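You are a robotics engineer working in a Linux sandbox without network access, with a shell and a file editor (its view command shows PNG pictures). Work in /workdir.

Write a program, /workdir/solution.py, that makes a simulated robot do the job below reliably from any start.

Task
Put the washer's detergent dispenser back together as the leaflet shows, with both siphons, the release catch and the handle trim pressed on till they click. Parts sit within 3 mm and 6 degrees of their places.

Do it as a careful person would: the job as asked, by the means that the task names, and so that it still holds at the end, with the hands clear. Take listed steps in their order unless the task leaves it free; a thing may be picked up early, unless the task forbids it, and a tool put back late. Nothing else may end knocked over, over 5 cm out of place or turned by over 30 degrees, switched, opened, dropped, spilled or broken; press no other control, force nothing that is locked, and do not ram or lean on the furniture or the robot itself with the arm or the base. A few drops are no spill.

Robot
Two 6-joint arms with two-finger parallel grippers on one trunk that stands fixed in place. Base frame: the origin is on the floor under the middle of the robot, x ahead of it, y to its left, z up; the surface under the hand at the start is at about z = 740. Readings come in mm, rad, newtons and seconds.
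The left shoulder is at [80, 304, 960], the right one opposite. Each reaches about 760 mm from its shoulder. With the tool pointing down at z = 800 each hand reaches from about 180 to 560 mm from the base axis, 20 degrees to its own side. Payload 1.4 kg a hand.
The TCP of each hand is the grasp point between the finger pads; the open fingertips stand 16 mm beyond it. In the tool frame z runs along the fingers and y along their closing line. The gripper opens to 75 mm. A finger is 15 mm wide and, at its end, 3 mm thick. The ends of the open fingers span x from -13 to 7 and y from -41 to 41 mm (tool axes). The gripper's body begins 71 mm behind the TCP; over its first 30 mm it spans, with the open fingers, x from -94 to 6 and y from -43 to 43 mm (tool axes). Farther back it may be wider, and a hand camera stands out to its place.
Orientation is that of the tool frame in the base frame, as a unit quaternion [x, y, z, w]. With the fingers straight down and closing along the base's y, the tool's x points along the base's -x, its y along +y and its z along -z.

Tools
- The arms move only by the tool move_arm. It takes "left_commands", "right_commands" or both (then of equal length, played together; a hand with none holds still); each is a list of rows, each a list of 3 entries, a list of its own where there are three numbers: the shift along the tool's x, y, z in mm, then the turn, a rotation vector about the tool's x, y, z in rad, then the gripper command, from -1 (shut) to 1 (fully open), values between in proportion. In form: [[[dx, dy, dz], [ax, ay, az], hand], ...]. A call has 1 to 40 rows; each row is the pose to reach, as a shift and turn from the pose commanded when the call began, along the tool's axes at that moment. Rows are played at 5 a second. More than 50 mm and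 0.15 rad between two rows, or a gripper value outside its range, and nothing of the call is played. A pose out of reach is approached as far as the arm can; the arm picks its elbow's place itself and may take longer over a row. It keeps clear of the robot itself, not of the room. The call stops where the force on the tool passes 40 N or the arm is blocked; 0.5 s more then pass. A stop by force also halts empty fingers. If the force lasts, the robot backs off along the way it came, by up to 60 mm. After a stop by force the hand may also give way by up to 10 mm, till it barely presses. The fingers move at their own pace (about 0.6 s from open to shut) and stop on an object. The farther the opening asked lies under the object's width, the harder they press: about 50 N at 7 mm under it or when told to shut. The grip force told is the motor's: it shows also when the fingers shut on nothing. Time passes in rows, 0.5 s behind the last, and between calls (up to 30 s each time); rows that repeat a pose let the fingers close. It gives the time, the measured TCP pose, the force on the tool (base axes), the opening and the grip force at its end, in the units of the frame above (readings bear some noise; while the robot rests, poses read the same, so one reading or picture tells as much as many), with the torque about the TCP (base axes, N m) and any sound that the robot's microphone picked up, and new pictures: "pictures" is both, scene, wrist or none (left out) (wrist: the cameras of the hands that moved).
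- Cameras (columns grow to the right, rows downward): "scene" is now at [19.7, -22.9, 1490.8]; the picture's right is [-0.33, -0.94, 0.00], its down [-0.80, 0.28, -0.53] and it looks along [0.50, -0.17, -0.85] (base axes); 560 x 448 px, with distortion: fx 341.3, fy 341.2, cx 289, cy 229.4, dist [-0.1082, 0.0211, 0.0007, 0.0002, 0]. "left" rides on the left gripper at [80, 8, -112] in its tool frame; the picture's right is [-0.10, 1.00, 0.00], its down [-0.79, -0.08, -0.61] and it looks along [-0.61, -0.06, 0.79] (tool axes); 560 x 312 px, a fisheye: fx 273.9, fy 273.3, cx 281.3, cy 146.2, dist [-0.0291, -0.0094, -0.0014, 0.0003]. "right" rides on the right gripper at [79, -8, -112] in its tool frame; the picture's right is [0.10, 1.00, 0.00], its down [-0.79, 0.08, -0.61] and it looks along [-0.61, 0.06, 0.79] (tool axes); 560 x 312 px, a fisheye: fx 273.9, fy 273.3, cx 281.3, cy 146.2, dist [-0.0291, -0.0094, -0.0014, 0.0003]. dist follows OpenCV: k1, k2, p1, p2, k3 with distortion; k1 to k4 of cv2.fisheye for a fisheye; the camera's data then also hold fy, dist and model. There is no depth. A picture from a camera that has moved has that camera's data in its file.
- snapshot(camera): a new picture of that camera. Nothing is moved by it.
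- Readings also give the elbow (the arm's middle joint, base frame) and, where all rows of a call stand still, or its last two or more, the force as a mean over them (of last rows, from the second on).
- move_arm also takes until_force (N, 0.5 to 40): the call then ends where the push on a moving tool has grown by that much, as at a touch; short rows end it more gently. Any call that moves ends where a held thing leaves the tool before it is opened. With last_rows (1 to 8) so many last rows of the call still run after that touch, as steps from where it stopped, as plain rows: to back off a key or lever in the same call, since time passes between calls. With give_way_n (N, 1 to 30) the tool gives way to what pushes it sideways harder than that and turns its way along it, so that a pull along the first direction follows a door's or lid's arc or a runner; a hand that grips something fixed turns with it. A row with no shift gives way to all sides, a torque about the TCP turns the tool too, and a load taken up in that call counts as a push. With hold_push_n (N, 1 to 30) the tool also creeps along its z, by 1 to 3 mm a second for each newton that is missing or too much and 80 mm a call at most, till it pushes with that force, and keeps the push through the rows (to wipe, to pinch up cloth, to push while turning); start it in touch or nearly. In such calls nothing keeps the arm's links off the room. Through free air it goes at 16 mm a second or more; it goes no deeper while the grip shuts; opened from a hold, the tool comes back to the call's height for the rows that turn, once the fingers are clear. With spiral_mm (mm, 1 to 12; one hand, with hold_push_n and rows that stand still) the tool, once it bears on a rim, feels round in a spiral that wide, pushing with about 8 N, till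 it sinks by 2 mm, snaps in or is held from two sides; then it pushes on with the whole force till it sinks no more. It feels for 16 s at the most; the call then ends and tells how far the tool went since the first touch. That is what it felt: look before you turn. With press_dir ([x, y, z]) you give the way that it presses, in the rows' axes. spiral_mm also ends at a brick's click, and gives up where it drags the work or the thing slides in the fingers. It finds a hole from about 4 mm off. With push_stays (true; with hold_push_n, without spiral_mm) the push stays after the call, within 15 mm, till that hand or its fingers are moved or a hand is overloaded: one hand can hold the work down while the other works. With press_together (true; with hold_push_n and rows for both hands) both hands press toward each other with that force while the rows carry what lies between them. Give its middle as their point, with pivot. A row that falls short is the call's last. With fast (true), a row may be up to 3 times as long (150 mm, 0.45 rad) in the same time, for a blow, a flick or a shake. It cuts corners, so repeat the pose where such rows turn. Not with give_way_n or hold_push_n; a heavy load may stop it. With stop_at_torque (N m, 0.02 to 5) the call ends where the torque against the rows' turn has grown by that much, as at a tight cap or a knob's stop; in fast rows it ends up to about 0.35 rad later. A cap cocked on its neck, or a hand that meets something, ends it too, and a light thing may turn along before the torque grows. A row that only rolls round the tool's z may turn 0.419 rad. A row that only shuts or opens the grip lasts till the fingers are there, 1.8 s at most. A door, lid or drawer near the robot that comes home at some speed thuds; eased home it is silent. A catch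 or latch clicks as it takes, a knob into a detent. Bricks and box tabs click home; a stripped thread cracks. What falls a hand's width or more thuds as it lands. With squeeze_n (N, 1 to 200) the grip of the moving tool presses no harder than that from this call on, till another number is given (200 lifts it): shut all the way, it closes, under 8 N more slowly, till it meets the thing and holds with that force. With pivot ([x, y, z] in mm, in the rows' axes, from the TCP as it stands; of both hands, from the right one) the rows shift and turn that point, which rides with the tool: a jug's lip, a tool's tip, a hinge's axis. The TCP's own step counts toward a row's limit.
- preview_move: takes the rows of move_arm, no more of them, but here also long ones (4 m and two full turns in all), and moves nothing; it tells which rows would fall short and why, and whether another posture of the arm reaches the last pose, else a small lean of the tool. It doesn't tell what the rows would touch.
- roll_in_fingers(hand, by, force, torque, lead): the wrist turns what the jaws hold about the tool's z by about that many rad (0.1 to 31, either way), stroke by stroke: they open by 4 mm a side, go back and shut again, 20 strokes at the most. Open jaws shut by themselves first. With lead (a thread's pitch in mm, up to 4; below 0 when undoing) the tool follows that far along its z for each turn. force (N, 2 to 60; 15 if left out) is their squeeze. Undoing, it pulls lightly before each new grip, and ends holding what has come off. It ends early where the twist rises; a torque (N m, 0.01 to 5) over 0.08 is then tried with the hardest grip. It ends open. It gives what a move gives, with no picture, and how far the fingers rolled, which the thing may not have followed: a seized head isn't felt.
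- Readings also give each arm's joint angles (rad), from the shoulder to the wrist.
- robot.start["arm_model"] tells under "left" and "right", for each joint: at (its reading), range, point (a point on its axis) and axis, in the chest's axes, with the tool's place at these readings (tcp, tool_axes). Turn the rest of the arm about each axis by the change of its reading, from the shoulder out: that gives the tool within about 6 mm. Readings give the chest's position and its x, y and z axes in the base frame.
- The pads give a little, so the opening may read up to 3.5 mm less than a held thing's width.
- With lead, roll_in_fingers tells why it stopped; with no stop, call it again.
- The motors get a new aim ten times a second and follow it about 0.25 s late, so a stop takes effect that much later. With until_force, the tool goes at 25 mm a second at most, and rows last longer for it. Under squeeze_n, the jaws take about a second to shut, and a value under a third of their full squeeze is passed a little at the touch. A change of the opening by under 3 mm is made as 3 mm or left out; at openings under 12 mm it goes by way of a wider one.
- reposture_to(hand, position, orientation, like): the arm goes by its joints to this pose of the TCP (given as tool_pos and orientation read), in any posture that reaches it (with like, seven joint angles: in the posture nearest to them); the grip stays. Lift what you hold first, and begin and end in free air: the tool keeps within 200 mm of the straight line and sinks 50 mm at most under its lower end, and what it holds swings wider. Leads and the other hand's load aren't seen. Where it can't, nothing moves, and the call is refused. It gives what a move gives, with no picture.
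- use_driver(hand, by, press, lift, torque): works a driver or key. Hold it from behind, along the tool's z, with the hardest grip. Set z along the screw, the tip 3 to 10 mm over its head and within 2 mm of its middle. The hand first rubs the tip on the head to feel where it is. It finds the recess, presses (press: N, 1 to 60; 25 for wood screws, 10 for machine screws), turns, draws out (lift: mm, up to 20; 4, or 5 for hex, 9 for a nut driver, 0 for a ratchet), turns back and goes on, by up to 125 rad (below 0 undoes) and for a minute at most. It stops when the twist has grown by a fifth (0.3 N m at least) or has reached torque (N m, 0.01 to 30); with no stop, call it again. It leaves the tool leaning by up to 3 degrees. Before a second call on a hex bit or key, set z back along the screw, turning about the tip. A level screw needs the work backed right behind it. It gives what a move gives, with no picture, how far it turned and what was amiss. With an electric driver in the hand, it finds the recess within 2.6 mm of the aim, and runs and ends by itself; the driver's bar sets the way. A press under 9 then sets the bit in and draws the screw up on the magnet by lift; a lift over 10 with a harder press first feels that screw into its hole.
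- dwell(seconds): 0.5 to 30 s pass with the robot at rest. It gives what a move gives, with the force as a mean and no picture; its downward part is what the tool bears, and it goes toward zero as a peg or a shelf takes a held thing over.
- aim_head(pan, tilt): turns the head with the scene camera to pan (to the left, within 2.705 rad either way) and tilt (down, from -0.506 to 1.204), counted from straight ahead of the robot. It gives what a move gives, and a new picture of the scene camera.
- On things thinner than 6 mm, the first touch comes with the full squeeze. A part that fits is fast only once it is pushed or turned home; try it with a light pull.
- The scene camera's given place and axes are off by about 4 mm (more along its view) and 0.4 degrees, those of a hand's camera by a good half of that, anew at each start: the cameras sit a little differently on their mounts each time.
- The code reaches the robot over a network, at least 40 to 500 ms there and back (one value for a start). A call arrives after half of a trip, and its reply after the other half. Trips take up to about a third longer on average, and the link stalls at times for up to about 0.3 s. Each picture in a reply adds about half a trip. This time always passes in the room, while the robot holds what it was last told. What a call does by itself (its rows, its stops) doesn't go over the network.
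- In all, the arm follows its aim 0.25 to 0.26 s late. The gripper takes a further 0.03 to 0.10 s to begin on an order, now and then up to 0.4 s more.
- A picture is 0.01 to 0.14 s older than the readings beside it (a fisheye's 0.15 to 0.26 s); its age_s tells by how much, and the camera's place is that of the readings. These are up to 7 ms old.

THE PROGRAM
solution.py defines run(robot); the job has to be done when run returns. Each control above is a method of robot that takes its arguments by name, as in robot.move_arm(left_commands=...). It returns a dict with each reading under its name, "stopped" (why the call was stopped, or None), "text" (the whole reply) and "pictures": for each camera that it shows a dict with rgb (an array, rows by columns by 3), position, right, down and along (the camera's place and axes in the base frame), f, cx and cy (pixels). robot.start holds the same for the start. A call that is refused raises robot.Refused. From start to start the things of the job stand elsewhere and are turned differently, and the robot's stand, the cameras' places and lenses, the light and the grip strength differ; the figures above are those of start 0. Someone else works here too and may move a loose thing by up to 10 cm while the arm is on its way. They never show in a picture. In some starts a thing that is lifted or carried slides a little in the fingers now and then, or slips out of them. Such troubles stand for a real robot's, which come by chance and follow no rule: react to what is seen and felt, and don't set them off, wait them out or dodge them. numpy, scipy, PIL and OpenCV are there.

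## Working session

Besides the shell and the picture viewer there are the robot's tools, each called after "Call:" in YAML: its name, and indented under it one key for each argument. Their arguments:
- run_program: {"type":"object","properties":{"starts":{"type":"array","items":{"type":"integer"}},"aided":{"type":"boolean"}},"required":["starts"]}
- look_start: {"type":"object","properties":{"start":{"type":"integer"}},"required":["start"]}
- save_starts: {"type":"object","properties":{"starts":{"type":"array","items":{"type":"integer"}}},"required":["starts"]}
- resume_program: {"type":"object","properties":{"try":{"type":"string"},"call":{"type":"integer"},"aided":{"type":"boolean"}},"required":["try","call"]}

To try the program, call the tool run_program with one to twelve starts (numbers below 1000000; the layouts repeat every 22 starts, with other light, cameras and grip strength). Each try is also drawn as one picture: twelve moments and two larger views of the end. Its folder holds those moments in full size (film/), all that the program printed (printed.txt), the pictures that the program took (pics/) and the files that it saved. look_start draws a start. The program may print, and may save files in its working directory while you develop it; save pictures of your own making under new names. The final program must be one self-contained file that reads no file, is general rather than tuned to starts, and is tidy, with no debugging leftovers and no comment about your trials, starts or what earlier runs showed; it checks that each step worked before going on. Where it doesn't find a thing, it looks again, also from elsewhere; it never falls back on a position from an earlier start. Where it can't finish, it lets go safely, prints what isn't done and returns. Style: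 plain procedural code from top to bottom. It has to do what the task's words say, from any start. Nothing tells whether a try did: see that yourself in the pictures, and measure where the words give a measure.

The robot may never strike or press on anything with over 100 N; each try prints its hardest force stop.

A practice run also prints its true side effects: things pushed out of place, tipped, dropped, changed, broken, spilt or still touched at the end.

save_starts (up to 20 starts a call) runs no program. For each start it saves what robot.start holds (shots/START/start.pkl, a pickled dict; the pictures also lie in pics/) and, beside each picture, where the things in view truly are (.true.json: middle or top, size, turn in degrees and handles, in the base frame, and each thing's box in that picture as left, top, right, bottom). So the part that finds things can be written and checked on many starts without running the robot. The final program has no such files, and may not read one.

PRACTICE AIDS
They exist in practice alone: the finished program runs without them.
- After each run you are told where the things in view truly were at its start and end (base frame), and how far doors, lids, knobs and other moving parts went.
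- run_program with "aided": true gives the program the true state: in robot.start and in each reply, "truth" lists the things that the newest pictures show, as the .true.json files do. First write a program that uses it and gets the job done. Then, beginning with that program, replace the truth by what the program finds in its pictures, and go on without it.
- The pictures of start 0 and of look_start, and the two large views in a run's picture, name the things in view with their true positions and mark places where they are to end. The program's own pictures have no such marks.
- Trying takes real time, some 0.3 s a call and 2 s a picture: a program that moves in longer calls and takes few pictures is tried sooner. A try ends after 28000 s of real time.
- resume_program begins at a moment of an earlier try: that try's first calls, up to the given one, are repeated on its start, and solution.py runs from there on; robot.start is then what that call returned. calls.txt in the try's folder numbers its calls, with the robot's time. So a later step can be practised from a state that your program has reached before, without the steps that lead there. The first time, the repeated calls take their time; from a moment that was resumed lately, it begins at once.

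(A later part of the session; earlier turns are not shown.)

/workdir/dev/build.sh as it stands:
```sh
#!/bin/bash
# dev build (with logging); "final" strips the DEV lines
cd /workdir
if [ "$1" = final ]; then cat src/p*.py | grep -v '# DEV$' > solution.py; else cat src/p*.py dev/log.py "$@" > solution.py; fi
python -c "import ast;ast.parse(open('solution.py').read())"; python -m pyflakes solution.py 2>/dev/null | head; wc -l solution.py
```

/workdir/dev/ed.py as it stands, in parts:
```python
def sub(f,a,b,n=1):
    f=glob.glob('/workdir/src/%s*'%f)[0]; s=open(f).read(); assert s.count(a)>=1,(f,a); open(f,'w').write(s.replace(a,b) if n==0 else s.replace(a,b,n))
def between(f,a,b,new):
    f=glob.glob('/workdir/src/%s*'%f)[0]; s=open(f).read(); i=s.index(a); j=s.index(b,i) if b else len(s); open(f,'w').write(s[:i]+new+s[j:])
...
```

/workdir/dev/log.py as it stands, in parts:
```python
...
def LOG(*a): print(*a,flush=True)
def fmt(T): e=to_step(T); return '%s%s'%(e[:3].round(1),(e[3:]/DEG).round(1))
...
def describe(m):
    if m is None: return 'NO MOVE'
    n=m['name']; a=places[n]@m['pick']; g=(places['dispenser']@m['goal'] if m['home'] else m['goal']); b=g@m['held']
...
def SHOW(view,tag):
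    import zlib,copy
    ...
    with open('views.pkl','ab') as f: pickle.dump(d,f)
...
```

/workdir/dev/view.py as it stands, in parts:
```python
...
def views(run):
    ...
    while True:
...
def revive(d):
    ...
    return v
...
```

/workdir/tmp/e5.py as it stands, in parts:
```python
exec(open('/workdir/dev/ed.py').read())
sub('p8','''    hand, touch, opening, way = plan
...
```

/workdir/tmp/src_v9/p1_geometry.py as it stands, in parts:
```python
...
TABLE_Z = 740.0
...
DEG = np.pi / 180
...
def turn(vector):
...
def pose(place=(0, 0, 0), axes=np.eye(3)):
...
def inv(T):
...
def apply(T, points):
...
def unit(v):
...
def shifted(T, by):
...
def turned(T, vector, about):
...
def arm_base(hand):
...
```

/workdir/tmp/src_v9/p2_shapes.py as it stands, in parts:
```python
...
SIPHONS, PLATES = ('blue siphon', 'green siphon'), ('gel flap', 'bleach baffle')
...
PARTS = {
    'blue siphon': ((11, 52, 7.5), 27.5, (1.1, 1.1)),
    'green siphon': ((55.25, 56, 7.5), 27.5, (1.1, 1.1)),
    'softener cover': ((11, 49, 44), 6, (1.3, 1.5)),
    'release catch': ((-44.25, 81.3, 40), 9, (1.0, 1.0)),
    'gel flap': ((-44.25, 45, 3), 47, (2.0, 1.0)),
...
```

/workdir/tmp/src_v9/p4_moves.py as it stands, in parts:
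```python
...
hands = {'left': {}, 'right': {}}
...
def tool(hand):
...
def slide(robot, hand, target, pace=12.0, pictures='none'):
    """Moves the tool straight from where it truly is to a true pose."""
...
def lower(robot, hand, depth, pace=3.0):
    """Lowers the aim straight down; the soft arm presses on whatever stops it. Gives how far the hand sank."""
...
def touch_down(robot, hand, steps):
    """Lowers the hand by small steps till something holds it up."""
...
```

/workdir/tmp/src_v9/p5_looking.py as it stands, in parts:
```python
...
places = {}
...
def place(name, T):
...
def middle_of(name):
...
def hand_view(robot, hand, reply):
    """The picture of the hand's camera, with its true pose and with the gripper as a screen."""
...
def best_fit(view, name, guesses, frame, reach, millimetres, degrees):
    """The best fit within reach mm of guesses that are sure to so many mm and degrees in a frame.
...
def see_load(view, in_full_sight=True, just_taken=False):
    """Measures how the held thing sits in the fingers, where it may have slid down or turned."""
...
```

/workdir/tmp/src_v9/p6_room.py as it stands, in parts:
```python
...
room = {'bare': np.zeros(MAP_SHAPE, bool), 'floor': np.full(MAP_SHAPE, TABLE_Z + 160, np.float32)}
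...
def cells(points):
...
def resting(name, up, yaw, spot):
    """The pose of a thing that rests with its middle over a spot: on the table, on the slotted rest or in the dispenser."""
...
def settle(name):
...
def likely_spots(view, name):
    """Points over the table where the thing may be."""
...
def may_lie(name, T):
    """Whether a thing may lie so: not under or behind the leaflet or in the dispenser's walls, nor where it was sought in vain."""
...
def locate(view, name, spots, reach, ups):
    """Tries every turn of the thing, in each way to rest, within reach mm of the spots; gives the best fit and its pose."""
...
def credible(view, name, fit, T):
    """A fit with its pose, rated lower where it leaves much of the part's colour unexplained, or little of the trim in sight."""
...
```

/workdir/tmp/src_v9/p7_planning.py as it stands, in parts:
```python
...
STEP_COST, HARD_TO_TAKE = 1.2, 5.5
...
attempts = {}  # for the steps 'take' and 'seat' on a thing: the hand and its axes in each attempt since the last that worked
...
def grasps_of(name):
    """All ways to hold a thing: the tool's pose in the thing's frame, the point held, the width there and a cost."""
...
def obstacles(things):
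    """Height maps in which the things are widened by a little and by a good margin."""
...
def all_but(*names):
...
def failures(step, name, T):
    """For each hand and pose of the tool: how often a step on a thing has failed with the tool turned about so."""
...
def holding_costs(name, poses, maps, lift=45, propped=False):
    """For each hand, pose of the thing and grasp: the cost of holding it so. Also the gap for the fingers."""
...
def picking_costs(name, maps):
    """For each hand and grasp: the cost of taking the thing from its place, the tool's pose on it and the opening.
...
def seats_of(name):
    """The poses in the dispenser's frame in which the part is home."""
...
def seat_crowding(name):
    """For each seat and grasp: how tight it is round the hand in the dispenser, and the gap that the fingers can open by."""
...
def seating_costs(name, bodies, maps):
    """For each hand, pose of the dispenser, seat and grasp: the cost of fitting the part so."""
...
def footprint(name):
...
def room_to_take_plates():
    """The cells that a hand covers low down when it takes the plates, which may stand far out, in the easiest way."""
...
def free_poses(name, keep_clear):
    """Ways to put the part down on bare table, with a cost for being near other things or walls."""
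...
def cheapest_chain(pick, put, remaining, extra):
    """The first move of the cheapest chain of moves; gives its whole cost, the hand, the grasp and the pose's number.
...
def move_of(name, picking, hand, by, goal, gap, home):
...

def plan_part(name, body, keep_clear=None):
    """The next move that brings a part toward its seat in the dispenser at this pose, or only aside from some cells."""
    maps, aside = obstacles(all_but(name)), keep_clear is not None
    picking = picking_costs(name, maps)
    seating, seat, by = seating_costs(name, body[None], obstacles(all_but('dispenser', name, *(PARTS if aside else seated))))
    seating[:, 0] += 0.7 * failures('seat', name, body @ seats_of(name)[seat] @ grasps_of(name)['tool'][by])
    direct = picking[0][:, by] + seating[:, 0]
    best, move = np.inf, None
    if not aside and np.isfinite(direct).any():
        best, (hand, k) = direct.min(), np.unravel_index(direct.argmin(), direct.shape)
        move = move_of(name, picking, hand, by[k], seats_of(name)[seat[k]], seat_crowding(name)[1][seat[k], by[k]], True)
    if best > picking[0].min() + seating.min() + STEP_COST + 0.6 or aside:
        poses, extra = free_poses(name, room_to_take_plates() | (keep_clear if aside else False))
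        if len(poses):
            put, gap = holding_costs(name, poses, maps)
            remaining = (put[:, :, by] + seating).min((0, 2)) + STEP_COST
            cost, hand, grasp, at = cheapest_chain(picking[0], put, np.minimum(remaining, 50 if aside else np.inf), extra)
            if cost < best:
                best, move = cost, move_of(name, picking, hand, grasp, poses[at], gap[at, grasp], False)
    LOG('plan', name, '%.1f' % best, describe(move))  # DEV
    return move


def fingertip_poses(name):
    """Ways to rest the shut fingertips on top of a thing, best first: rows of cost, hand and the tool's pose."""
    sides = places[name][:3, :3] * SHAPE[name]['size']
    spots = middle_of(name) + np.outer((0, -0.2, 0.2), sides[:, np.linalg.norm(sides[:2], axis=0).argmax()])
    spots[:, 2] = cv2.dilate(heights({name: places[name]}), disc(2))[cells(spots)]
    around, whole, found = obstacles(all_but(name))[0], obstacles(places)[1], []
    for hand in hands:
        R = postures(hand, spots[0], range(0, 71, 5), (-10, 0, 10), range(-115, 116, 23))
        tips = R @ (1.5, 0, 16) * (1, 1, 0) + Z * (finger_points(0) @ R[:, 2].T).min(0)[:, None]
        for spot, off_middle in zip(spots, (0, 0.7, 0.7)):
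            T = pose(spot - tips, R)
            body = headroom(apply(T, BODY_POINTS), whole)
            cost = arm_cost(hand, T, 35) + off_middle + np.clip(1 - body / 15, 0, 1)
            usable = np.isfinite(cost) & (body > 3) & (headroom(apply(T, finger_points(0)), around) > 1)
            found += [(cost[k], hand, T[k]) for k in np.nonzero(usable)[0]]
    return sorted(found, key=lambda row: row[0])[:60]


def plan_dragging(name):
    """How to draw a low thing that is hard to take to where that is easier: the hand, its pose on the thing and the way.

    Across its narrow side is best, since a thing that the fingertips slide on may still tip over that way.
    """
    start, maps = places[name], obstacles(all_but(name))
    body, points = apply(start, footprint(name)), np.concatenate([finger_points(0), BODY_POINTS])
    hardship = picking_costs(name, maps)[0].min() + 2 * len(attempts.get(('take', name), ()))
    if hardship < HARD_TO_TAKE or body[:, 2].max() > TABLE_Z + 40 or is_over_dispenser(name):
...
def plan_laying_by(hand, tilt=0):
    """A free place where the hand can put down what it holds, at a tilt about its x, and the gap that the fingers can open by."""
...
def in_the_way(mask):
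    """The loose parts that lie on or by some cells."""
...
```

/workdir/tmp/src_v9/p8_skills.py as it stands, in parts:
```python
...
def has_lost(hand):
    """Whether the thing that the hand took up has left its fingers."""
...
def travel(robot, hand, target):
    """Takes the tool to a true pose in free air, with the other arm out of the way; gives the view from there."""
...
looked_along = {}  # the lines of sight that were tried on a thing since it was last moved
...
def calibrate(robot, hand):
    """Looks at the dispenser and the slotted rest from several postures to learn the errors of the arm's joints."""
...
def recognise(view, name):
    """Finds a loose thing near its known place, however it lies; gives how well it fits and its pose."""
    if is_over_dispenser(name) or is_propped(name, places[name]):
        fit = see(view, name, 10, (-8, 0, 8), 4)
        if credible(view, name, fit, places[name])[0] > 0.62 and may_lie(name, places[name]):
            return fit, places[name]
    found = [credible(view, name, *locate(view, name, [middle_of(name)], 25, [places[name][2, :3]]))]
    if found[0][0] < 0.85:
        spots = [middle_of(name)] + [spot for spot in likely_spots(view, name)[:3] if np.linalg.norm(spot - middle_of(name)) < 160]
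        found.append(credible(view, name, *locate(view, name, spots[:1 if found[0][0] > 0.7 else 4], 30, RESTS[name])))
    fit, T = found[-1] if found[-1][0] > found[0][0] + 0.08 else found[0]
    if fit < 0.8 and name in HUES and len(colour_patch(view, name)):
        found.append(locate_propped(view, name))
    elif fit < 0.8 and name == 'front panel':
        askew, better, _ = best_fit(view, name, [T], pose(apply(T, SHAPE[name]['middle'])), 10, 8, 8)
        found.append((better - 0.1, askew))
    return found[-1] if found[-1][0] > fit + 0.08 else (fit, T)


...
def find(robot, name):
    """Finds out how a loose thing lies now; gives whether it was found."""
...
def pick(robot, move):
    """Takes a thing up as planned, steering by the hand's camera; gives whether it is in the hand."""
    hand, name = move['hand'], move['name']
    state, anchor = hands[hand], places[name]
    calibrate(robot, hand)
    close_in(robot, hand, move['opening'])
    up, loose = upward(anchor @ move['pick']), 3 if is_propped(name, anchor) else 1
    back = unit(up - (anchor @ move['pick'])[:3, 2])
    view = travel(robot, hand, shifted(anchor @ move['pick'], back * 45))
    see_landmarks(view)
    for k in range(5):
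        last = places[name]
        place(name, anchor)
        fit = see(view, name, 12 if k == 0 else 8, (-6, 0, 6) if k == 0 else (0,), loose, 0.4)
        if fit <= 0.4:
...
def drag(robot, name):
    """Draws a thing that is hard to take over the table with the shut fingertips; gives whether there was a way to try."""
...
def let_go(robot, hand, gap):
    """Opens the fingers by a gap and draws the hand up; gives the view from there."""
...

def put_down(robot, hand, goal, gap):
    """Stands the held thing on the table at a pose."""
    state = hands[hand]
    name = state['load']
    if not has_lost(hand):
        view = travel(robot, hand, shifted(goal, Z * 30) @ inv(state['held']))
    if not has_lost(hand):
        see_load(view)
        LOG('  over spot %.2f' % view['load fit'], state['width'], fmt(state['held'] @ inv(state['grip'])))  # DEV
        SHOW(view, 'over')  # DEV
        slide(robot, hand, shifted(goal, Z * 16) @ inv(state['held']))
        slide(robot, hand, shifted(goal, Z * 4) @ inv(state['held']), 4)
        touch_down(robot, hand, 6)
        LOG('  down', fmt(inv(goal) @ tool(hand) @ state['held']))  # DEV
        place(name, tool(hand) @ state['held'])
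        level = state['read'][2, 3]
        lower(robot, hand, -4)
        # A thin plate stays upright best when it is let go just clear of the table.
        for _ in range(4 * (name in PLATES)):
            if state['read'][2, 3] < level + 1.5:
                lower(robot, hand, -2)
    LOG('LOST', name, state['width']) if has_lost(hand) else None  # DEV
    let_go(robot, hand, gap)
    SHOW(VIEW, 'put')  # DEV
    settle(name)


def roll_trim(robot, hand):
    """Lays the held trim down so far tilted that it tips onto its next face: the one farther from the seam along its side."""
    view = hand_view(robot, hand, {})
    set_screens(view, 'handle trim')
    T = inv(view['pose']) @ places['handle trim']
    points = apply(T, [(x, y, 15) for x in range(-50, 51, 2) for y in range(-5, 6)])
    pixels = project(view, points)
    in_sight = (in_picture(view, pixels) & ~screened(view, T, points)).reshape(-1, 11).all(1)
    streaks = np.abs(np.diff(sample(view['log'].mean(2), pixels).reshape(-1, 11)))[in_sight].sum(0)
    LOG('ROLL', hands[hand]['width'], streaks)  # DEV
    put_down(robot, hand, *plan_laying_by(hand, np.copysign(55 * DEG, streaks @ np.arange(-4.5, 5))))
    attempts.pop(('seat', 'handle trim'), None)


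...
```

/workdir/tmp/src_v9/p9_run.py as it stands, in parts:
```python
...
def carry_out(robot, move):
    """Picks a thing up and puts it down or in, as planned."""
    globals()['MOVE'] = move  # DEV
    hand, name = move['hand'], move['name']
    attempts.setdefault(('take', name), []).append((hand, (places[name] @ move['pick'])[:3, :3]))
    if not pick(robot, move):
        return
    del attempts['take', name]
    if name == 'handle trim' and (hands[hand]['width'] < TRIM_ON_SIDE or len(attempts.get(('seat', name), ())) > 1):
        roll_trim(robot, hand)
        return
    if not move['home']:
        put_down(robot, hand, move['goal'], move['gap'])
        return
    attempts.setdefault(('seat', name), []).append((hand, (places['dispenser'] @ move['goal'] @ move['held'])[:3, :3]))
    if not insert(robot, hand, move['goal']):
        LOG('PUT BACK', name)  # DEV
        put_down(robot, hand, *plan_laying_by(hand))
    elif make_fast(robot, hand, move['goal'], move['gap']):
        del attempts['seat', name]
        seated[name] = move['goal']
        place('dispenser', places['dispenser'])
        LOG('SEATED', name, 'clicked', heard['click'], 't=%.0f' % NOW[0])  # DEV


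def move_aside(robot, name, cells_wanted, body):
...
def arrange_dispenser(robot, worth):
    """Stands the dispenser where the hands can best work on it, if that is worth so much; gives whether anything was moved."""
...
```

```bash
cd /workdir && cat src/p4*.py; sed -n 60,121p src/p1*.py
```

```text
# ---------------------------------------------------------------- moving

hands = {'left': {}, 'right': {}}
heard = {'click': False}


def true_pose_at(hand, read, drift=None):
    """Where the tool truly is at a reading; the drift is an offset of each joint and a shift of the whole arm."""
    drift = hands[hand]['drift'] if drift is None else drift
    return shifted(tool_for(hand, joints_for(hand, read)[0] + drift[:6]), drift[6:])


def reading_for(hand, T):
    return tool_for(hand, room_to_move(hand, T)[0])


def room_to_move(hand, T):
    """The joint angles for true tool poses, and the room left to the nearest limit."""
    drift = hands[hand]['drift']
    return joints_for(hand, shifted(T, -drift[6:]), drift[:6])


def within_reach(hand, T):
    """A true pose, drawn in a little where it lies at the very end of the arm's reach."""
    nearer = shifted(T, unit((arm_base(hand) - T[:3, 3]) * (1, 1, 0)) * np.arange(20)[:, None])
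    return nearer[np.argmax(room_to_move(hand, nearer)[1] > 0.04)]


def tool(hand):
    return true_pose_at(hand, hands[hand]['read'])


def note(reply):
    for hand, state in hands.items():
        if hand + '_tool_pos' in reply:
            state['read'] = pose(reply[hand + '_tool_pos'], Rotation.from_quat(reply[hand + '_orientation']).as_matrix())
            state['width'], state['joints'] = reply[hand + '_gripper_width'], reply[hand + '_joint angles']
    sounds = str(reply.get('heard'))
    heard['click'] = (heard['click'] or 'snap' in sounds or 'click' in sounds) and 'pop' not in sounds
    return reply


def take_aim(robot, hand):
    """Commands the pose where the hand is, for after a move that fell short nothing tells what is commanded."""
    state = hands[hand]
    state['aim'] = shifted(state['read'], Z * 3)
    try:
        note(robot.reposture_to(hand=hand, position=state['aim'][:3, 3].tolist(), like=list(state['joints']),
                                orientation=Rotation.from_matrix(state['aim'][:3, :3]).as_quat().tolist()))
    except robot.Refused:
        LOG('reposture refused')  # DEV
        state['aim'] = state['read']


def play(robot, hand, path, pictures='none'):
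    """Sends the hand along poses as its motors read them; gives the last reply."""
    state = hands[hand]
    for first in range(0, len(path), 40):
        part = path[first:first + 40]
        steps = [to_step(inv(state['aim']) @ T) for T in part]
        rows = [[step[:3].tolist(), step[3:].tolist(), float(np.clip(state['opening'] / 37.5 - 1, -1, 1))] for step in steps]
        wanted = pictures if first + 40 >= len(path) else 'none'
        reply = note(robot.move_arm(**{hand + '_commands': rows}, pictures=wanted))
        globals()['SENT'] = part[-1]; SAID(hand, reply)  # DEV
        state['aim'] = part[-1]
        state['short'] = bool(reply['stopped']) or 'out of reach' in reply['text']
        if state['short']:
            take_aim(robot, hand)
            return dict(reply, pictures={})
    return reply


def line(hand, start, end, pace):
    """Poses on the straight way between two poses, pace mm apart, or closer where the joints have to turn far."""
    step = to_step(inv(start) @ end)
    turns = np.abs(joints_for(hand, end)[0] - joints_for(hand, start)[0]).max()
    count = int(max(np.linalg.norm(step[:3]), 200 * np.linalg.norm(step[3:]), 200 * turns) / pace) + 1
    return [start @ to_pose(step * (k + 1) / count) for k in range(count)]


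def arc(hand, start, end):
    """Poses on the way between two poses on which all joints turn evenly, easing in and out."""
    first, last = joints_for(hand, start)[0], joints_for(hand, end)[0]
    fine = np.array([tool_for(hand, q) for q in np.linspace(first, last, 13)])
    steps = np.array([to_step(inv(a) @ b) for a, b in zip(fine, fine[1:])])
    longest = max(np.linalg.norm(steps[:, :3], axis=1).max() / 32, np.linalg.norm(steps[:, 3:], axis=1).max() / 0.1)
    share = np.linspace(0, 1, int(12 * longest * 1.3) + 2)[1:]
    share = 0.4 * share + 0.6 * share ** 2 * (3 - 2 * share)
    return [tool_for(hand, first + (last - first) * u) for u in share]


def lag(hand):
    """What turns a true pose near the present one into the pose to command for it."""
    return hands[hand]['aim'] @ inv(tool(hand))


def slide(robot, hand, target, pace=12.0, pictures='none'):
    """Moves the tool straight from where it truly is to a true pose."""
    path = line(hand, hands[hand]['aim'], lag(hand) @ target, pace)
    return play(robot, hand, path + path[-1:], pictures)


def lower(robot, hand, depth, pace=3.0):
    """Lowers the aim straight down; the soft arm presses on whatever stops it. Gives how far the hand sank."""
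    state = hands[hand]
    level, path = state['read'][2, 3], line(hand, state['aim'], shifted(state['aim'], -Z * depth), pace)
    play(robot, hand, path + path[-1:] * 2)
    return level - state['read'][2, 3]


def touch_down(robot, hand, steps):
    """Lowers the hand by small steps till something holds it up."""
    for _ in range(steps):
        if lower(robot, hand, 4) < 1.5:
            break


def bear(robot, hand, force):
    """Makes the soft arm, held up where it is, bear with a force at its fingertips; gives the force that it feels."""
    state = hands[hand]
    q = joints_for(hand, state['read'])[0]
    levers = np.array([apply(tool_for(hand, q + nudge) - tool_for(hand, q), Z * 12) / 1e-4 for nudge in np.eye(6) * 1e-4])
    target = tool_for(hand, q + levers @ force / JOINT_STIFFNESS)
    return np.array(play(robot, hand, line(hand, state['aim'], target, 5) + [target] * 2)[hand + '_force'])


def set_jaws(robot, hand, opening):
    hands[hand]['opening'] = opening
    play(robot, hand, [hands[hand]['aim']] * 6)
def angle_between(a, b):
    return np.arccos(np.clip(np.sum(unit(a) * unit(b), -1), -1, 1))


def aligning(a, b):
    """The smallest turn that takes direction a to direction b."""
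    return unit(np.cross(a, b)) * angle_between(a, b)


# ---------------------------------------------------------------- the arms

SIDE = {'left': 1.0, 'right': -1.0}
OTHER = {'left': 'right', 'right': 'left'}
DOWN = np.diag([-1.0, 1.0, -1.0])
JOINT_LOW = np.array([-2.58, -1.535, 0.035, -1.535, 0.035, -2.059])
JOINT_HIGH = np.array([3.01, 2.059, 3.054, 1.535, 3.106, 2.059])
JOINT_STIFFNESS = np.array([80, 105, 48, 9, 9, 9]) * 1e3  # N mm per rad
UPPER_ARM, FOREARM, FOREARM_RISE, WRIST_LINK, SHOULDER_OUT = 264.0, 245.0, 60.0, 74.0, 20.0
WRIST_IN_TOOL = np.array([-44.0, 0.0, -166.3])


def arm_base(hand):
    return np.array([60.0, 300.0 * SIDE[hand], 960.0])


def joints_for(hand, T, errors=0):
    """Joint angles for tool poses, less their errors, and the room left to the nearest limit (below 0: out of reach)."""
    s, R = SIDE[hand], T[..., :3, :3]
    wrist = T[..., :3, 3] + R @ WRIST_IN_TOOL - arm_base(hand)
    swing = np.arctan2(wrist[..., 1], wrist[..., 0])
    cos, sin, along = np.cos(swing), np.sin(swing), R[..., 2]
    lean = np.arctan2(along[..., 0] * cos + along[..., 1] * sin, -along[..., 2])
    aside = np.arcsin(np.clip(along[..., 1] * cos - along[..., 0] * sin, -1, 1))
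    out = np.hypot(wrist[..., 0], wrist[..., 1]) - SHOULDER_OUT - WRIST_LINK * np.sin(lean)
    up = wrist[..., 2] + WRIST_LINK * np.cos(lean)
    a, b, span = UPPER_ARM, np.hypot(FOREARM, FOREARM_RISE), np.hypot(out, up)
    bend = np.arccos(np.clip((span ** 2 - a * a - b * b) / (2 * a * b), -1, 0.99))
    shoulder = np.arctan2(out, up) - np.arctan2(b * np.sin(bend), a + b * np.cos(bend))
    elbow = bend + np.arctan2(FOREARM_RISE, FOREARM)
    level = -np.stack([np.cos(lean) * cos, np.cos(lean) * sin, np.sin(lean)], -1)
    roll = np.arctan2(np.sum(np.cross(level, R[..., 0]) * along, -1), np.sum(level * R[..., 0], -1))
    q = np.stack([-s * swing, shoulder, elbow, np.pi - lean - shoulder - elbow, np.pi / 2 + s * aside, -s * roll], -1) - errors
    return q, np.minimum(np.minimum(q - JOINT_LOW, JOINT_HIGH - q).min(-1), (a + b - span) / 100)


def arm_points(hand, q):
    """Shoulder, elbow and the two wrist points, with the tool's axes."""
    s = SIDE[hand]
    swing, fore, lean = -s * q[0], q[1] + q[2], np.pi - q[1] - q[2] - q[3]
    out = np.cumsum([SHOULDER_OUT, UPPER_ARM * np.sin(q[1]), FOREARM * np.sin(fore) - FOREARM_RISE * np.cos(fore),
                     WRIST_LINK * np.sin(lean)])
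    up = np.cumsum([0, UPPER_ARM * np.cos(q[1]), FOREARM * np.cos(fore) + FOREARM_RISE * np.sin(fore),
                    -WRIST_LINK * np.cos(lean)])
    points = arm_base(hand) + np.stack([out * np.cos(swing), out * np.sin(swing), up], 1)
    return points, turn(Z * swing) @ turn(-Y * lean) @ turn(X * s * (q[4] - np.pi / 2)) @ DOWN @ turn(-Z * s * q[5])


def tool_for(hand, q):
    points, R = arm_points(hand, q)
    return pose(points[-1] - R @ WRIST_IN_TOOL, R)
```

```bash
cd /workdir && sed -n 300,318p src/p8*.py; cat dev/ed.py dev/r4.py dev/resume.py; grep -n "def describe" -A12 dev/log.py; tail -25 runs/046_start366/printed.txt | cut -c1-200 | grep -v "^\.\.\.\."
```

```text
    seen = inv(tool(hand)) @ places[name]
    axes = turn(aligning((seen @ move['held'])[:3, 1], Y)) @ seen[:3, :3]
    grip = pose(apply(seen, move['point']) * (1, 0, 1) - axes @ move['point'], axes)
    state.update(load=name, grip=grip, held=grip, gripped=state['width'], origin=places[name])
    LOG('  shut', state['width'], fmt(grip @ move['held']))  # DEV
    landmarks.pop('rest' if name in PLATES else name, None)
    if abs(state['width'] - move['width']) < 3.5 and not has_lost(hand):
        view = step_to(robot, hand, shifted(tool(hand), Z * (PARTS[name][1] + 15 if is_over_dispenser(name) else 40)))
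        if not has_lost(hand):
            see_load(view, just_taken=True)
            LOG('  lifted %.2f' % view['load fit'], state['width'], fmt(state['held'] @ move['held']))  # DEV
            SHOW(view, 'lifted')  # DEV
            return True
        place(name, state['origin'])
    let_go(robot, hand, move['opening'] - state['width'])
    return False


def drag(robot, name):
def sub(f,a,b,n=1):
    f=glob.glob('/workdir/src/%s*'%f)[0]; s=open(f).read(); assert s.count(a)>=1,(f,a); open(f,'w').write(s.replace(a,b) if n==0 else s.replace(a,b,n))
def between(f,a,b,new):
    f=glob.glob('/workdir/src/%s*'%f)[0]; s=open(f).read(); i=s.index(a); j=s.index(b,i) if b else len(s); open(f,'w').write(s[:i]+new+s[j:])
import glob

def run(robot):
    restore(robot)
    LOG('RESULT',fit_part(robot,'release catch'))
    LOG('t=%.0f' % NOW[0],'\n'+'.'*2500)
"""resume.py RUN VIEW script.py : builds solution.py with the state of that view; prints the call to resume from"""
import os,zlib,base64,sys
A=sys.argv; __name__='x'; exec(open('/workdir/dev/view.py').read())
d=views(A[1])[int(A[2])]; st={k:d[k] for k in('places','seated','hands','landmarks','doubt','room','move') if k in d}
open('/workdir/tmp/state.py','w').write('STATE=%r\n'%base64.b64encode(zlib.compress(pickle.dumps(st))))
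os.system('/workdir/dev/build.sh tmp/state.py '+A[3])
run=glob.glob('/workdir/runs/%s*'%A[1])[0]
if 'time' in d: print(run,min(((abs(float(l.split()[1])-d['time']),l.strip()) for l in open(run+'/calls.txt') if l[0].isdigit())))
6:def describe(m):
7-    if m is None: return 'NO MOVE'
8-    n=m['name']; a=places[n]@m['pick']; g=(places['dispenser']@m['goal'] if m['home'] else m['goal']); b=g@m['held']
9-    return '%s w%d+%d lean %d->%d skew %d roll %d->%d m %.2f %.2f to %s up %s yaw %d gap %d'%(m['hand'],m['width'],m['opening']-m['width'],lean_of(a),lean_of(b),np.degrees(np.linalg.norm(to_step(inv(m['pick'])@m['held'])[3:])),
10-        joints_for(m['hand'],a)[0][5]/DEG,joints_for(m['hand'],b)[0][5]/DEG,joints_for(m['hand'],a)[1],joints_for(m['hand'],b)[1],'SEAT' if m['home'] else g[:2,3].round(),g[2,:3].round(),np.degrees(np.arctan2(g[1,1],g[0,1])),m['gap'])
11-SHOTS=[]; TRUTH=[]; NOW=[0]
12-def SAID(hand,r):
13-    keep=[l for l in r['text'].split('\n') if l and not l.startswith(('left_','right_','chest','head pan','time:','left joints','right joints','Picture','picture'))]
14-    t=' | '.join(keep).replace('the force on the tool changed by as much as was asked; the commanded pose now lies on the row\'s line, as far along as the tool got','touch')
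15-    if r['stopped'] or 'click' in t or 'heard' in t or 'reach' in t: print('   >>',t[:260],np.array(r[hand+'_force']),'t=%.0f'%r['time'],flush=True)
16-    NOW[0]=r['time']
17-    with open('calls.pkl','ab') as f: pickle.dump(dict(hand=hand,time=r['time'],aim=globals().get('SENT'),read=hands[hand]['read'],force=r[hand+'_force'],torque=r[hand+'_ft_torque'],width=hands[hand]['width'],load=hands[hand]['load']),f)
18-    if r.get('truth'): TRUTH[:]=r['truth']
#104   drag 0.90 [ 3.5 13.3 12.2][0.1 0.3 0.2]
#105 #106 #107 #108 inspect release catch right 1.00 [725.1 -93.9 750.7] [-0.  0.  1.]
#109 mouth release catch 22.0 0.06
inspect release catch right 1.00 [722.3 -89.2 750.9] [-0.  0.  1.]
#110 mouth release catch 22.0 0.11
plan drag release catch 7.9 60 ('right', np.float64(55.60725490002222), (array([ 0.3,  1.4,  0.8,  0.1,  1.4, -1.6]), np.float64(0.20466504753961942)), array([-77.9, -45. ,   0. ]))
  drag 0.96 [ 7.7 29.2 26.3][0.3 1.5 0.9]
#111   drag 0.93 [ 2.7 14.6 13.4][0.1 0.4 0.1]
#112 #113 #114 #115 inspect release catch right 1.00 [727.6 -94.3 750.8] [-0.  0.  1.]
#116 mouth release catch 22.0 0.07
inspect release catch right 1.00 [723.  -89.1 750.7] [-0. -0.  1.]
#117 mouth release catch 22.0 0.10
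plan drag release catch 8.7 60 ('right', np.float64(55.60725490002222), (array([ 0.3,  1.4,  0.8,  0.1,  1.4, -1.6]), np.float64(0.19804149732362816)), array([-45. ,  77.9,   0. ]))
  drag 0.98 [ 6.8 28.7 26.6][0.5 0.3 0. ]
#118   drag 0.97 [ 5.3 15.6 13.4][-0.3  0.1 -0.1]
#119 #120 #121 #122 inspect release catch right 1.00 [723.5 -88.8 750.8] [-0. -0.  1.]
#123 mouth release catch 22.0 0.11
inspect release catch right 0.99 [724.3 -88.2 750.7] [ 0. -0.  1.]
#124 mouth release catch 22.0 0.09
plan release catch inf NO MOVE
work pose: stay 15.4 move 16.4 there 15.0
tight route -348.4759823434788
Not fitted: release catch, gel flap, bleach baffle, front panel, handle trim
t=896 
```

```bash
cd /workdir && cat > tmp/e1.py <<'EOF'
exec(open('/workdir/dev/ed.py').read())
sub('p8','''    found = [credible(view, name, *locate(view, name, [middle_of(name)], 25, [places[name][2, :3]]))]
    if found[0][0] < 0.85:
        spots = [middle_of(name)] + [spot for spot in likely_spots(view, name)[:3] if np.linalg.norm(spot - middle_of(name)) < 160]
''','''    middle = middle_of(name)
    found = [credible(view, name, *locate(view, name, [middle], 25, [places[name][2, :3]]))]
    for half in (0, 180) if found[0][0] < 0.7 else ():  # clutter round the thing may lead the wide search astray
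        guesses = [turned(places[name], Z * (half + angle) * DEG, middle) for angle in (-5, 0, 5)]
        T, fit, _ = best_fit(view, name, guesses, pose(middle), 12, (6, 6, 2), (0.8, 0.8, 5))
        found[0] = max(found[0], credible(view, name, fit * may_lie(name, T), T), key=lambda item: item[0])
    if found[0][0] < 0.85:
        spots = [middle] + [spot for spot in likely_spots(view, name)[:3] if np.linalg.norm(spot - middle) < 160]
''')
# attempts move into pick
sub('p9','''    attempts.setdefault(('take', name), []).append((hand, (places[name] @ move['pick'])[:3, :3]))
    if not pick(robot, move):
        return
    del attempts['take', name]
''','''    if not pick(robot, move):
        return
''')
sub('p8','''    state, anchor = hands[hand], places[name]
    calibrate(robot, hand)
''','''    state, anchor = hands[hand], places[name]
    attempts.setdefault(('take', name), []).append((hand, (anchor @ move['pick'])[:3, :3]))
    calibrate(robot, hand)
''')
sub('p8','''            SHOW(view, 'lifted')  # DEV
            return True
''','''            SHOW(view, 'lifted')  # DEV
            del attempts['take', name]
            return True
''')
between('p8','def put_down(robot','def roll_trim','''def set_down(robot, hand, goal):
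    """Brings the held thing down onto the table at a pose; gives the height that the hand reads as it touches."""
    state = hands[hand]
    if not has_lost(hand):
        view = travel(robot, hand, shifted(goal, Z * 30) @ inv(state['held']))
    if has_lost(hand):
        return -np.inf
    see_load(view)
    LOG('  over spot %.2f' % view['load fit'], state['width'], fmt(state['held'] @ inv(state['grip'])))  # DEV
    SHOW(view, 'over')  # DEV
    slide(robot, hand, shifted(goal, Z * 16) @ inv(state['held']))
    slide(robot, hand, shifted(goal, Z * 4) @ inv(state['held']), 4)
    touch_down(robot, hand, 6)
    LOG('  down', fmt(inv(goal) @ tool(hand) @ state['held']))  # DEV
    place(state['load'], tool(hand) @ state['held'])
    level = state['read'][2, 3]
    lower(robot, hand, -4)
    return level


def put_down(robot, hand, goal, gap):
    """Stands the held thing on the table at a pose. A thin plate stays upright best when it is let go just clear of it."""
    state = hands[hand]
    name, level = state['load'], set_down(robot, hand, goal)
    for _ in range(4 * (name in PLATES)):
        if state['read'][2, 3] < level + 1.5:
            lower(robot, hand, -2)
    LOG('LOST', name, state['width']) if has_lost(hand) else None  # DEV
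    let_go(robot, hand, gap)
    SHOW(VIEW, 'put')  # DEV
    settle(name)


def rake(robot, name):
    """Sweeps a part that lies too far out nearer with the front panel; gives whether there was a way to try."""
    plan = plan_raking(name) if is_far_out(name) and find(robot, 'front panel') else None
    if plan is None:
        return False
    move, way = plan
    hand = move['hand']
    if pick(robot, move):
        set_down(robot, hand, move['goal'])
        if not has_lost(hand):
            lower(robot, hand, -4)
            SHOW(hand_view(robot, hand, {}), 'rake')  # DEV
            slide(robot, hand, shifted(tool(hand), way), 7)
            SHOW(hand_view(robot, hand, {}), 'rake')  # DEV
            slide(robot, hand, shifted(tool(hand), Z * 10 - 12 * unit(way)))
            place(name, shifted(places[name], way - RAKE_GAP * unit(way)))
            looked_along.pop(name, None)
            attempts.pop(('take', name), None)
        put_down(robot, hand, *plan_laying_by(hand))
    return True


''')
sub('p7','''def plan_dragging(name):''','''def hardship(name):
    """How hard it is to take a thing from where it lies."""
    return picking_costs(name, obstacles(all_but(name)))[0].min() + 2 * len(attempts.get(('take', name), ()))


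def reach_to(name):
    return min(np.linalg.norm((middle_of(name) - arm_base(hand))[:2]) for hand in hands)


def is_far_out(name):
    """Whether a part is hard to take for lying at the end of the arms' reach, while the panel is still loose to fetch it with."""
    return 'front panel' not in (name, *seated) and reach_to(name) > 600 and hardship(name) > HARD_TO_TAKE


def plan_raking(name):
    """How to sweep a part nearer with the front panel held by one end: the move that stands it behind the part, and the way."""
    start, maps = places[name], obstacles(all_but(name, 'front panel'))
    body, middle = apply(start, footprint(name)), middle_of(name)
    picking, best, plan = picking_costs('front panel', obstacles(all_but('front panel'))), np.inf, None
    for angle, length in ((angle, length) for angle in np.arange(24) * np.pi / 12 for length in (60, 100)):
        ahead, aside = turn(Z * angle).T[:2]
        way, behind = ahead * (length + RAKE_GAP), middle - ahead * (np.ptp(body @ ahead) / 2 + 8 + RAKE_GAP)
        steps = np.linspace(0, 1, 8)[:, None, None] * way
        poses = [resting('front panel', Z, angle + half * np.pi, behind + side * 50 * aside) for half in (-0.5, 0.5) for side in (-1, 1)]
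        poses = [T for T in poses if (maps[1][cells(np.r_[apply(T, footprint('front panel')), body] + steps)] <= TABLE_Z).all()]
        places[name] = shifted(start, ahead * length)
        if poses and reach_to(name) < reach_to_start - 20:
            pass
        places[name] = start
    return plan


def plan_dragging(name):''')
EOF
echo
```

```text
(no output)
```

```bash
cd /workdir && python - <<'EOF'
s=open('tmp/e1.py').read()
i=s.index('def plan_raking(name):\n    """How to sweep'); j=s.index("def plan_dragging(name):''')",i)
s=s[:i]+'''def plan_raking(name):
    """How to sweep a part nearer with the front panel held by one end: the move that stands it behind the part, and the way."""
    start, maps = places[name], obstacles(all_but(name, 'front panel'))
    body, middle, far = apply(start, footprint(name)), middle_of(name), reach_to(name)
    picking, best, plan = picking_costs('front panel', obstacles(all_but('front panel'))), np.inf, None
    for angle, length in [(angle, length) for angle in np.arange(24) * np.pi / 12 for length in (60, 100)]:
        ahead, aside = turn(Z * angle).T[:2]
        way, behind = ahead * (length + RAKE_GAP), middle - ahead * (np.ptp(body @ ahead) / 2 + 8 + RAKE_GAP)
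        steps = np.linspace(0, 1, 8)[:, None, None] * way
        poses = [resting('front panel', Z, angle + half * np.pi, behind + side * aside) for half in (-0.5, 0.5) for side in (-50, 50)]
        poses = np.array([T for T in poses if maps[1][cells(np.r_[apply(T, footprint('front panel')), body] + steps)].max() <= TABLE_Z])
        places[name] = shifted(start, ahead * length)
        left = min(hardship(name), 20) + reach_to(name) / 100 if len(poses) and reach_to(name) < far - 20 else np.inf
        places[name] = start
        if left < best:
            (before, gap), (after, _) = (holding_costs('front panel', ends, maps) for ends in (poses, shifted(poses, way)))
            costs = picking[0][:, None] + np.maximum(before, after) + left
            hand, at, by = np.unravel_index(costs.argmin(), costs.shape)
            if costs.min() < best:
                best, plan = costs.min(), (move_of('front panel', picking, hand, by, poses[at], gap[at, by], False), way)
    LOG('plan rake', name, '%.1f' % best, plan and (describe(plan[0]), plan[0]['point'], plan[1]))  # DEV
    return plan


'''+s[j:]
s+='''
sub('p7',"""    hardship = picking_costs(name, maps)[0].min() + 2 * len(attempts.get(('take', name), ()))
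    if hardship < HARD_TO_TAKE or""","""    if hardship(name) < HARD_TO_TAKE or""")
sub('p7',"LEAST_STEEP =","RAKE_GAP = 22  # mm by which the panel is stood behind a part that it is to sweep\\nLEAST_STEEP =")
between('p9','def fit_part(','def fit_step',"""def draw_nearer(robot, name):
    return rake(robot, name) or drag(robot, name)


def fit_part(robot, name):
    \\"\\"\\"Brings a part home, making room first where it has to; gives whether it is home.\\"\\"\\"
    for attempt in range(24):
        if name in seated or not ('dispenser' in places or find(robot, 'dispenser')) or not find(robot, name):
            break
        if attempt % 4 < 3 and draw_nearer(robot, name):
            continue
        move = plan_part(name, places['dispenser'])
        if move:
            carry_out(robot, move)
            continue
        needed = room_to_take_plates()
        in_way = [other for other in in_the_way(needed) if other not in PLATES] if name in PLATES else []
        made_room = move_aside(robot, in_way[0], needed, places['dispenser']) if in_way else arrange_dispenser(robot, 5)
        if not (made_room or draw_nearer(robot, name)):
            break
    return name in seated


""")
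'''
open('tmp/e1.py','w').write(s)
EOF
python tmp/e1.py && cat > tmp/t_rake.py <<'EOF'
import sys; A=sys.argv; __name__='x'; exec(open('/workdir/dev/view.py').read())
V=views(A[1]); d=V[int(A[2])]
v=revive(d); room.update(d['room']) if 'room' in d else None
n='release catch'
print({k:middle_of(k).round() for k in places}, list(seated))
t=time.time(); print(is_far_out(n), hardship(n), reach_to(n)); p=plan_raking(n); print(time.time()-t)
EOF
grep -n "inspect release catch" runs/046_start366/printed.txt | head -3; python tmp/t_rake.py 046_start366 110
```

```text
176:inspect release catch right 1.00 [718.  -86.5 750.6] [-0.  0.  1.]
181:#105 #106 #107 #108 inspect release catch right 1.00 [725.1 -93.9 750.7] [-0.  0.  1.]
183:inspect release catch right 1.00 [722.3 -89.2 750.9] [-0.  0.  1.]Traceback (most recent call last):
  File "/workdir/tmp/t_rake.py", line 3, in <module>
    v=revive(d); room.update(d['room']) if 'room' in d else None
                 ~~~~~~~~~~~^^^^^^^^^^^
TypeError: cannot convert dictionary update sequence element #0 to a sequence
```

```bash
cd /workdir && sed -n 19,60p dev/log.py | cut -c1-260
```

```text
def SHOW(view,tag):
    import zlib,copy
    d={k:v for k,v in view.items() if k not in('maps','log','colour','screens','gripper')}
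    d.update(tag=tag,places=places,truth=TRUTH,hands=hands,seated=seated,landmarks=landmarks,doubt=doubt,time=NOW[0],room=zlib.compress(pickle.dumps(room),1),move=globals().get('MOVE'))
    with open('views.pkl','ab') as f: pickle.dump(d,f)
    print('#%d'%len(SHOTS),end=' '); SHOTS.append(tag)
def restore(robot):
    import zlib,base64
    d=pickle.loads(zlib.decompress(base64.b64decode(STATE)))
    places.update(d['places']); seated.update(d['seated'])
    for h in hands: hands[h].update(d['hands'][h])
    landmarks.update(d['landmarks']); doubt[:]=d['doubt']; room.update(pickle.loads(zlib.decompress(d['room'])))
    note(robot.start); return d.get('move')
```

```bash
cd /workdir && sed -i "s/room.update(d\['room'\]) if 'room' in d else None/import zlib; room.update(pickle.loads(zlib.decompress(d['room'])))/" tmp/t_rake.py && python tmp/t_rake.py 046_start366 110; python tmp/t_rake.py 046_start366 102;  python tmp/t_rake.py 039_start344 104; sed -n 170,178p runs/046_start366/printed.txt | cut -c1-200
```

```text
{'leaflet': array([836., 344., 870.]), 'dispenser': array([494., 245., 769.]), 'front panel': array([318., 290., 777.]), 'rest': array([541., 510., 750.]), 'gel flap': array([541., 578., 779.]), 'bleach baffle': array([484., 493., 779.]), 'softener cover': array([484., 195., 801.]), 'release catch': array([722., -89., 751.]), 'blue siphon': array([484., 192., 769.]), 'green siphon': array([440., 188., 769.]), 'handle trim': array([482.,  66., 747.])} ['blue siphon', 'green siphon', 'softener cover']
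True inf 695.0405047152029
plan rake release catch 11.9 ('left w16+21 lean 60->60 skew 9 roll -114->-1 m 0.05 0.28 to [699. -30.] up [0. 0. 1.] yaw 59 gap 24', array([-20,   0,  60]), array([ -61.  , -105.66,    0.  ]))
9.343100547790527
{'leaflet': array([836., 344., 870.]), 'dispenser': array([494., 245., 769.]), 'front panel': array([318., 290., 777.]), 'rest': array([541., 510., 750.]), 'gel flap': array([541., 578., 779.]), 'bleach baffle': array([484., 493., 779.]), 'softener cover': array([484., 196., 801.]), 'release catch': array([722., -83., 751.]), 'blue siphon': array([484., 192., 769.]), 'green siphon': array([440., 188., 769.]), 'handle trim': array([482.,  66., 747.])} ['blue siphon', 'green siphon']
True inf 696.7565759398049
plan rake release catch 12.0 ('left w16+21 lean 60->60 skew 9 roll -114->-12 m 0.05 0.07 to [716. -19.] up [0. 0. 1.] yaw 44 gap 24', array([-20,   0,  60]), array([-86.27, -86.27,   0.  ]))
10.557494401931763
{'leaflet': array([825., 334., 870.]), 'dispenser': array([464., 244., 769.]), 'front panel': array([312., 284., 777.]), 'rest': array([537., 508., 749.]), 'gel flap': array([537., 570., 779.]), 'bleach baffle': array([479., 486., 779.]), 'softener cover': array([453., 194., 801.]), 'release catch': array([713., -92., 751.]), 'blue siphon': array([452., 192., 769.]), 'green siphon': array([408., 188., 769.]), 'handle trim': array([475.,  63., 747.])} ['blue siphon', 'green siphon']
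True 12.297532 685.8079074830296
plan rake release catch 11.3 ('left w16+21 lean 60->60 skew 9 roll -114->-1 m 0.06 0.35 to [690. -32.] up [0. 0. 1.] yaw 59 gap 24', array([-20,   0,  60]), array([ -61.  , -105.66,    0.  ]))
9.340087413787842
#98   ins 0.99 0.85 [-1.7 -1.6 11.6] [ 0.2 -0.  -0. ] hand 5.2 [ 0.1 -0.  -0.3][ 0.  -0.2 -0.1]
#99   ins 0.99 0.85 [ 1.2 -0.1  8.8] [ 0.1  0.2 -0.1] hand 5.2 [ 0.1 -0.  -0.3][-0.  -0.2 -0.2]
#100   tap [0. 0.] [ 0.1  0.6 -1.8] level 4.0
  ins 0.93 0.85 [ 0.3  0.6 -1.7] [ 0.1 -0.3 -0. ] hand 5.2 [ 0.1  0.  -0.5][-0.  -0.2 -0.2]
#101   home? softener cover 0.93 [-0.1  0.5 -0.2][0.1 0.1 0.1]
#102 SEATED softener cover clicked False t=725
inspect release catch right 1.00 [718.  -86.5 750.6] [-0.  0.  1.]
#103 mouth release catch 22.0 0.09
plan drag release catch 7.6 60 ('right', np.float64(55.607254900022205), (array([ 0.3,  1.4,  0.9,  0.1,  1.4, -1.6]), np.float64(0.2378332104866331)), array([-90.,   0.,   0.]))
```

```bash
cd /workdir && cat > tmp/e2.py <<'EOF'
exec(open('/workdir/dev/ed.py').read())
between('p7','def plan_part(','def fingertip_poses','''def plan_stopover(name, picking, ending, by, keep_clear=False, most=np.inf):
    """The cheapest chain of moves over the table toward a last one that costs so much with these grasps: its cost and first move."""
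    poses, extra = free_poses(name, room_to_take_plates() | keep_clear)
    if not len(poses):
        return np.inf, None
    put, gap = holding_costs(name, poses, obstacles(all_but(name)))
    remaining = (put[:, :, by] + ending).min((0, 2)) + STEP_COST
    cost, hand, grasp, at = cheapest_chain(picking[0], put, np.minimum(remaining, most), extra)
    return cost, move_of(name, picking, hand, grasp, poses[at], gap[at, grasp], False)


def plan_part(name, body, keep_clear=None):
    """The next move that brings a part toward its seat in the dispenser at this pose, or only aside from some cells."""
    picking, aside = picking_costs(name, obstacles(all_but(name))), keep_clear is not None
    seating, seat, by = seating_costs(name, body[None], obstacles(all_but('dispenser', name, *(PARTS if aside else seated))))
    seating[:, 0] += 0.7 * failures('seat', name, body @ seats_of(name)[seat] @ grasps_of(name)['tool'][by])
    direct = picking[0][:, by] + seating[:, 0]
    best, move = np.inf, None
    if not aside and np.isfinite(direct).any():
        best, (hand, k) = direct.min(), np.unravel_index(direct.argmin(), direct.shape)
        move = move_of(name, picking, hand, by[k], seats_of(name)[seat[k]], seat_crowding(name)[1][seat[k], by[k]], True)
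    if best > picking[0].min() + seating.min() + STEP_COST + 0.6 or aside:
        cost, stopover = plan_stopover(name, picking, seating, by, *((keep_clear, 50) if aside else ()))
        if cost < best:
            best, move = cost, stopover
    LOG('plan', name, '%.1f' % best, describe(move))  # DEV
    return move


''')
between('p7','def plan_raking(','def plan_dragging','''def sweeps_of(name):
    """Ways to sweep a part nearer with the standing panel: rows of the panel's pose behind it, the way, and the hardship left."""
    start, top, found = places[name], obstacles(all_but(name, 'front panel'))[1], []
    body, middle, far = apply(start, footprint(name)), middle_of(name), reach_to(name)
    for angle, length in [(angle, length) for angle in np.arange(24) * np.pi / 12 for length in (60, 100)]:
        ahead, aside = turn(Z * angle).T[:2]
        way, behind = ahead * (length + RAKE_GAP), middle - ahead * (np.ptp(body @ ahead) / 2 + 8 + RAKE_GAP)
        steps = np.linspace(0, 1, 8)[:, None, None] * way
        poses = [resting('front panel', Z, angle + half * np.pi, behind + side * aside) for half in (-0.5, 0.5) for side in (-50, 50)]
        poses = [T for T in poses if top[cells(np.r_[apply(T, footprint('front panel')), body] + steps)].max() <= TABLE_Z]
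        places[name] = shifted(start, ahead * length)
        if poses and reach_to(name) < far - 20:
            left = min(hardship(name), 20) + reach_to(name) / 100
            found += [(T, way, left) for T in poses]
        places[name] = start
    return found


def plan_raking(name):
    """The next move of the front panel toward sweeping a part nearer with it."""
    rake, sweeps = 'front panel', sweeps_of(name)
    if not sweeps:
        return None
    (poses, ways, left), maps = map(np.array, zip(*sweeps)), obstacles(all_but(name, rake))
    picking, (behind, gap) = picking_costs(rake, obstacles(all_but(rake))), holding_costs(rake, poses, maps)
    sweeping = np.maximum(behind, holding_costs(rake, shifted(poses, ways), maps)[0]) + left[:, None]
    direct = picking[0][:, None] + sweeping
    cost, move = plan_stopover(rake, picking, sweeping.min(1, keepdims=True), slice(None))
    if direct.min() < cost:
        cost, (hand, at, by) = direct.min(), np.unravel_index(direct.argmin(), direct.shape)
        move = dict(move_of(rake, picking, hand, by, poses[at], gap[at, by], False), sweep=(name, ways[at]))
    LOG('plan rake', name, '%.1f' % cost, describe(move), move and (move['point'], move.get('sweep')))  # DEV
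    return move if np.isfinite(cost) else None


''')
between('p8','def rake(','def roll_trim','''def sweep(robot, hand, goal, name, way):
    """Brings the held panel down behind a part, sweeps the part along the table with it and lays it by."""
    set_down(robot, hand, goal)
    if not has_lost(hand):
        lower(robot, hand, -4)
        SHOW(hand_view(robot, hand, {}), 'rake')  # DEV
        slide(robot, hand, shifted(tool(hand), way), 7)
        SHOW(hand_view(robot, hand, {}), 'rake')  # DEV
        slide(robot, hand, shifted(tool(hand), Z * 10 - 12 * unit(way)))
        place(name, shifted(places[name], way - RAKE_GAP * unit(way)))
        looked_along.pop(name, None)
        attempts.pop(('take', name), None)
    put_down(robot, hand, *plan_laying_by(hand))


''')
sub('p9','''    if name == 'handle trim' and (hands''','''    if 'sweep' in move:
        sweep(robot, hand, move['goal'], *move['sweep'])
        return
    if name == 'handle trim' and (hands''')
between('p9','def draw_nearer','def fit_part','''def draw_nearer(robot, name):
    """Works at getting a part that is hard to take to a better place; gives whether there was a way to try."""
    move = plan_raking(name) if is_far_out(name) and find(robot, 'front panel') else None
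    if move:
        carry_out(robot, move)
    return move is not None or drag(robot, name)


''')
EOF
python tmp/e2.py; python tmp/t_rake.py 046_start366 110; python tmp/t_rake.py 039_start344 104; python dev/resume.py 046_start366 102 dev/r4.py
```

```text
{'leaflet': array([836., 344., 870.]), 'dispenser': array([494., 245., 769.]), 'front panel': array([318., 290., 777.]), 'rest': array([541., 510., 750.]), 'gel flap': array([541., 578., 779.]), 'bleach baffle': array([484., 493., 779.]), 'softener cover': array([484., 195., 801.]), 'release catch': array([722., -89., 751.]), 'blue siphon': array([484., 192., 769.]), 'green siphon': array([440., 188., 769.]), 'handle trim': array([482.,  66., 747.])} ['blue siphon', 'green siphon', 'softener cover']
True inf 695.0405047152029
plan rake release catch 11.6 left w16+24 lean 0->0 skew 0 roll 91->-20 m 0.46 0.55 to [391.  48.] up [0. 0. 1.] yaw -150 gap 24 (array([ 0,  0, 60]), None)
20.67827010154724
{'leaflet': array([825., 334., 870.]), 'dispenser': array([464., 244., 769.]), 'front panel': array([312., 284., 777.]), 'rest': array([537., 508., 749.]), 'gel flap': array([537., 570., 779.]), 'bleach baffle': array([479., 486., 779.]), 'softener cover': array([453., 194., 801.]), 'release catch': array([713., -92., 751.]), 'blue siphon': array([452., 192., 769.]), 'green siphon': array([408., 188., 769.]), 'handle trim': array([475.,  63., 747.])} ['blue siphon', 'green siphon']
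True 12.297532 685.8079074830296
plan rake release catch 11.0 left w16+24 lean 0->0 skew 0 roll 92->10 m 0.45 0.44 to [388.   6.] up [0. 0. 1.] yaw -120 gap 24 (array([ 0,  0, 60]), None)
18.751399278640747
2341 solution.py
/workdir/runs/046_start366 (0.0, '214 725.0 s move_arm')
```

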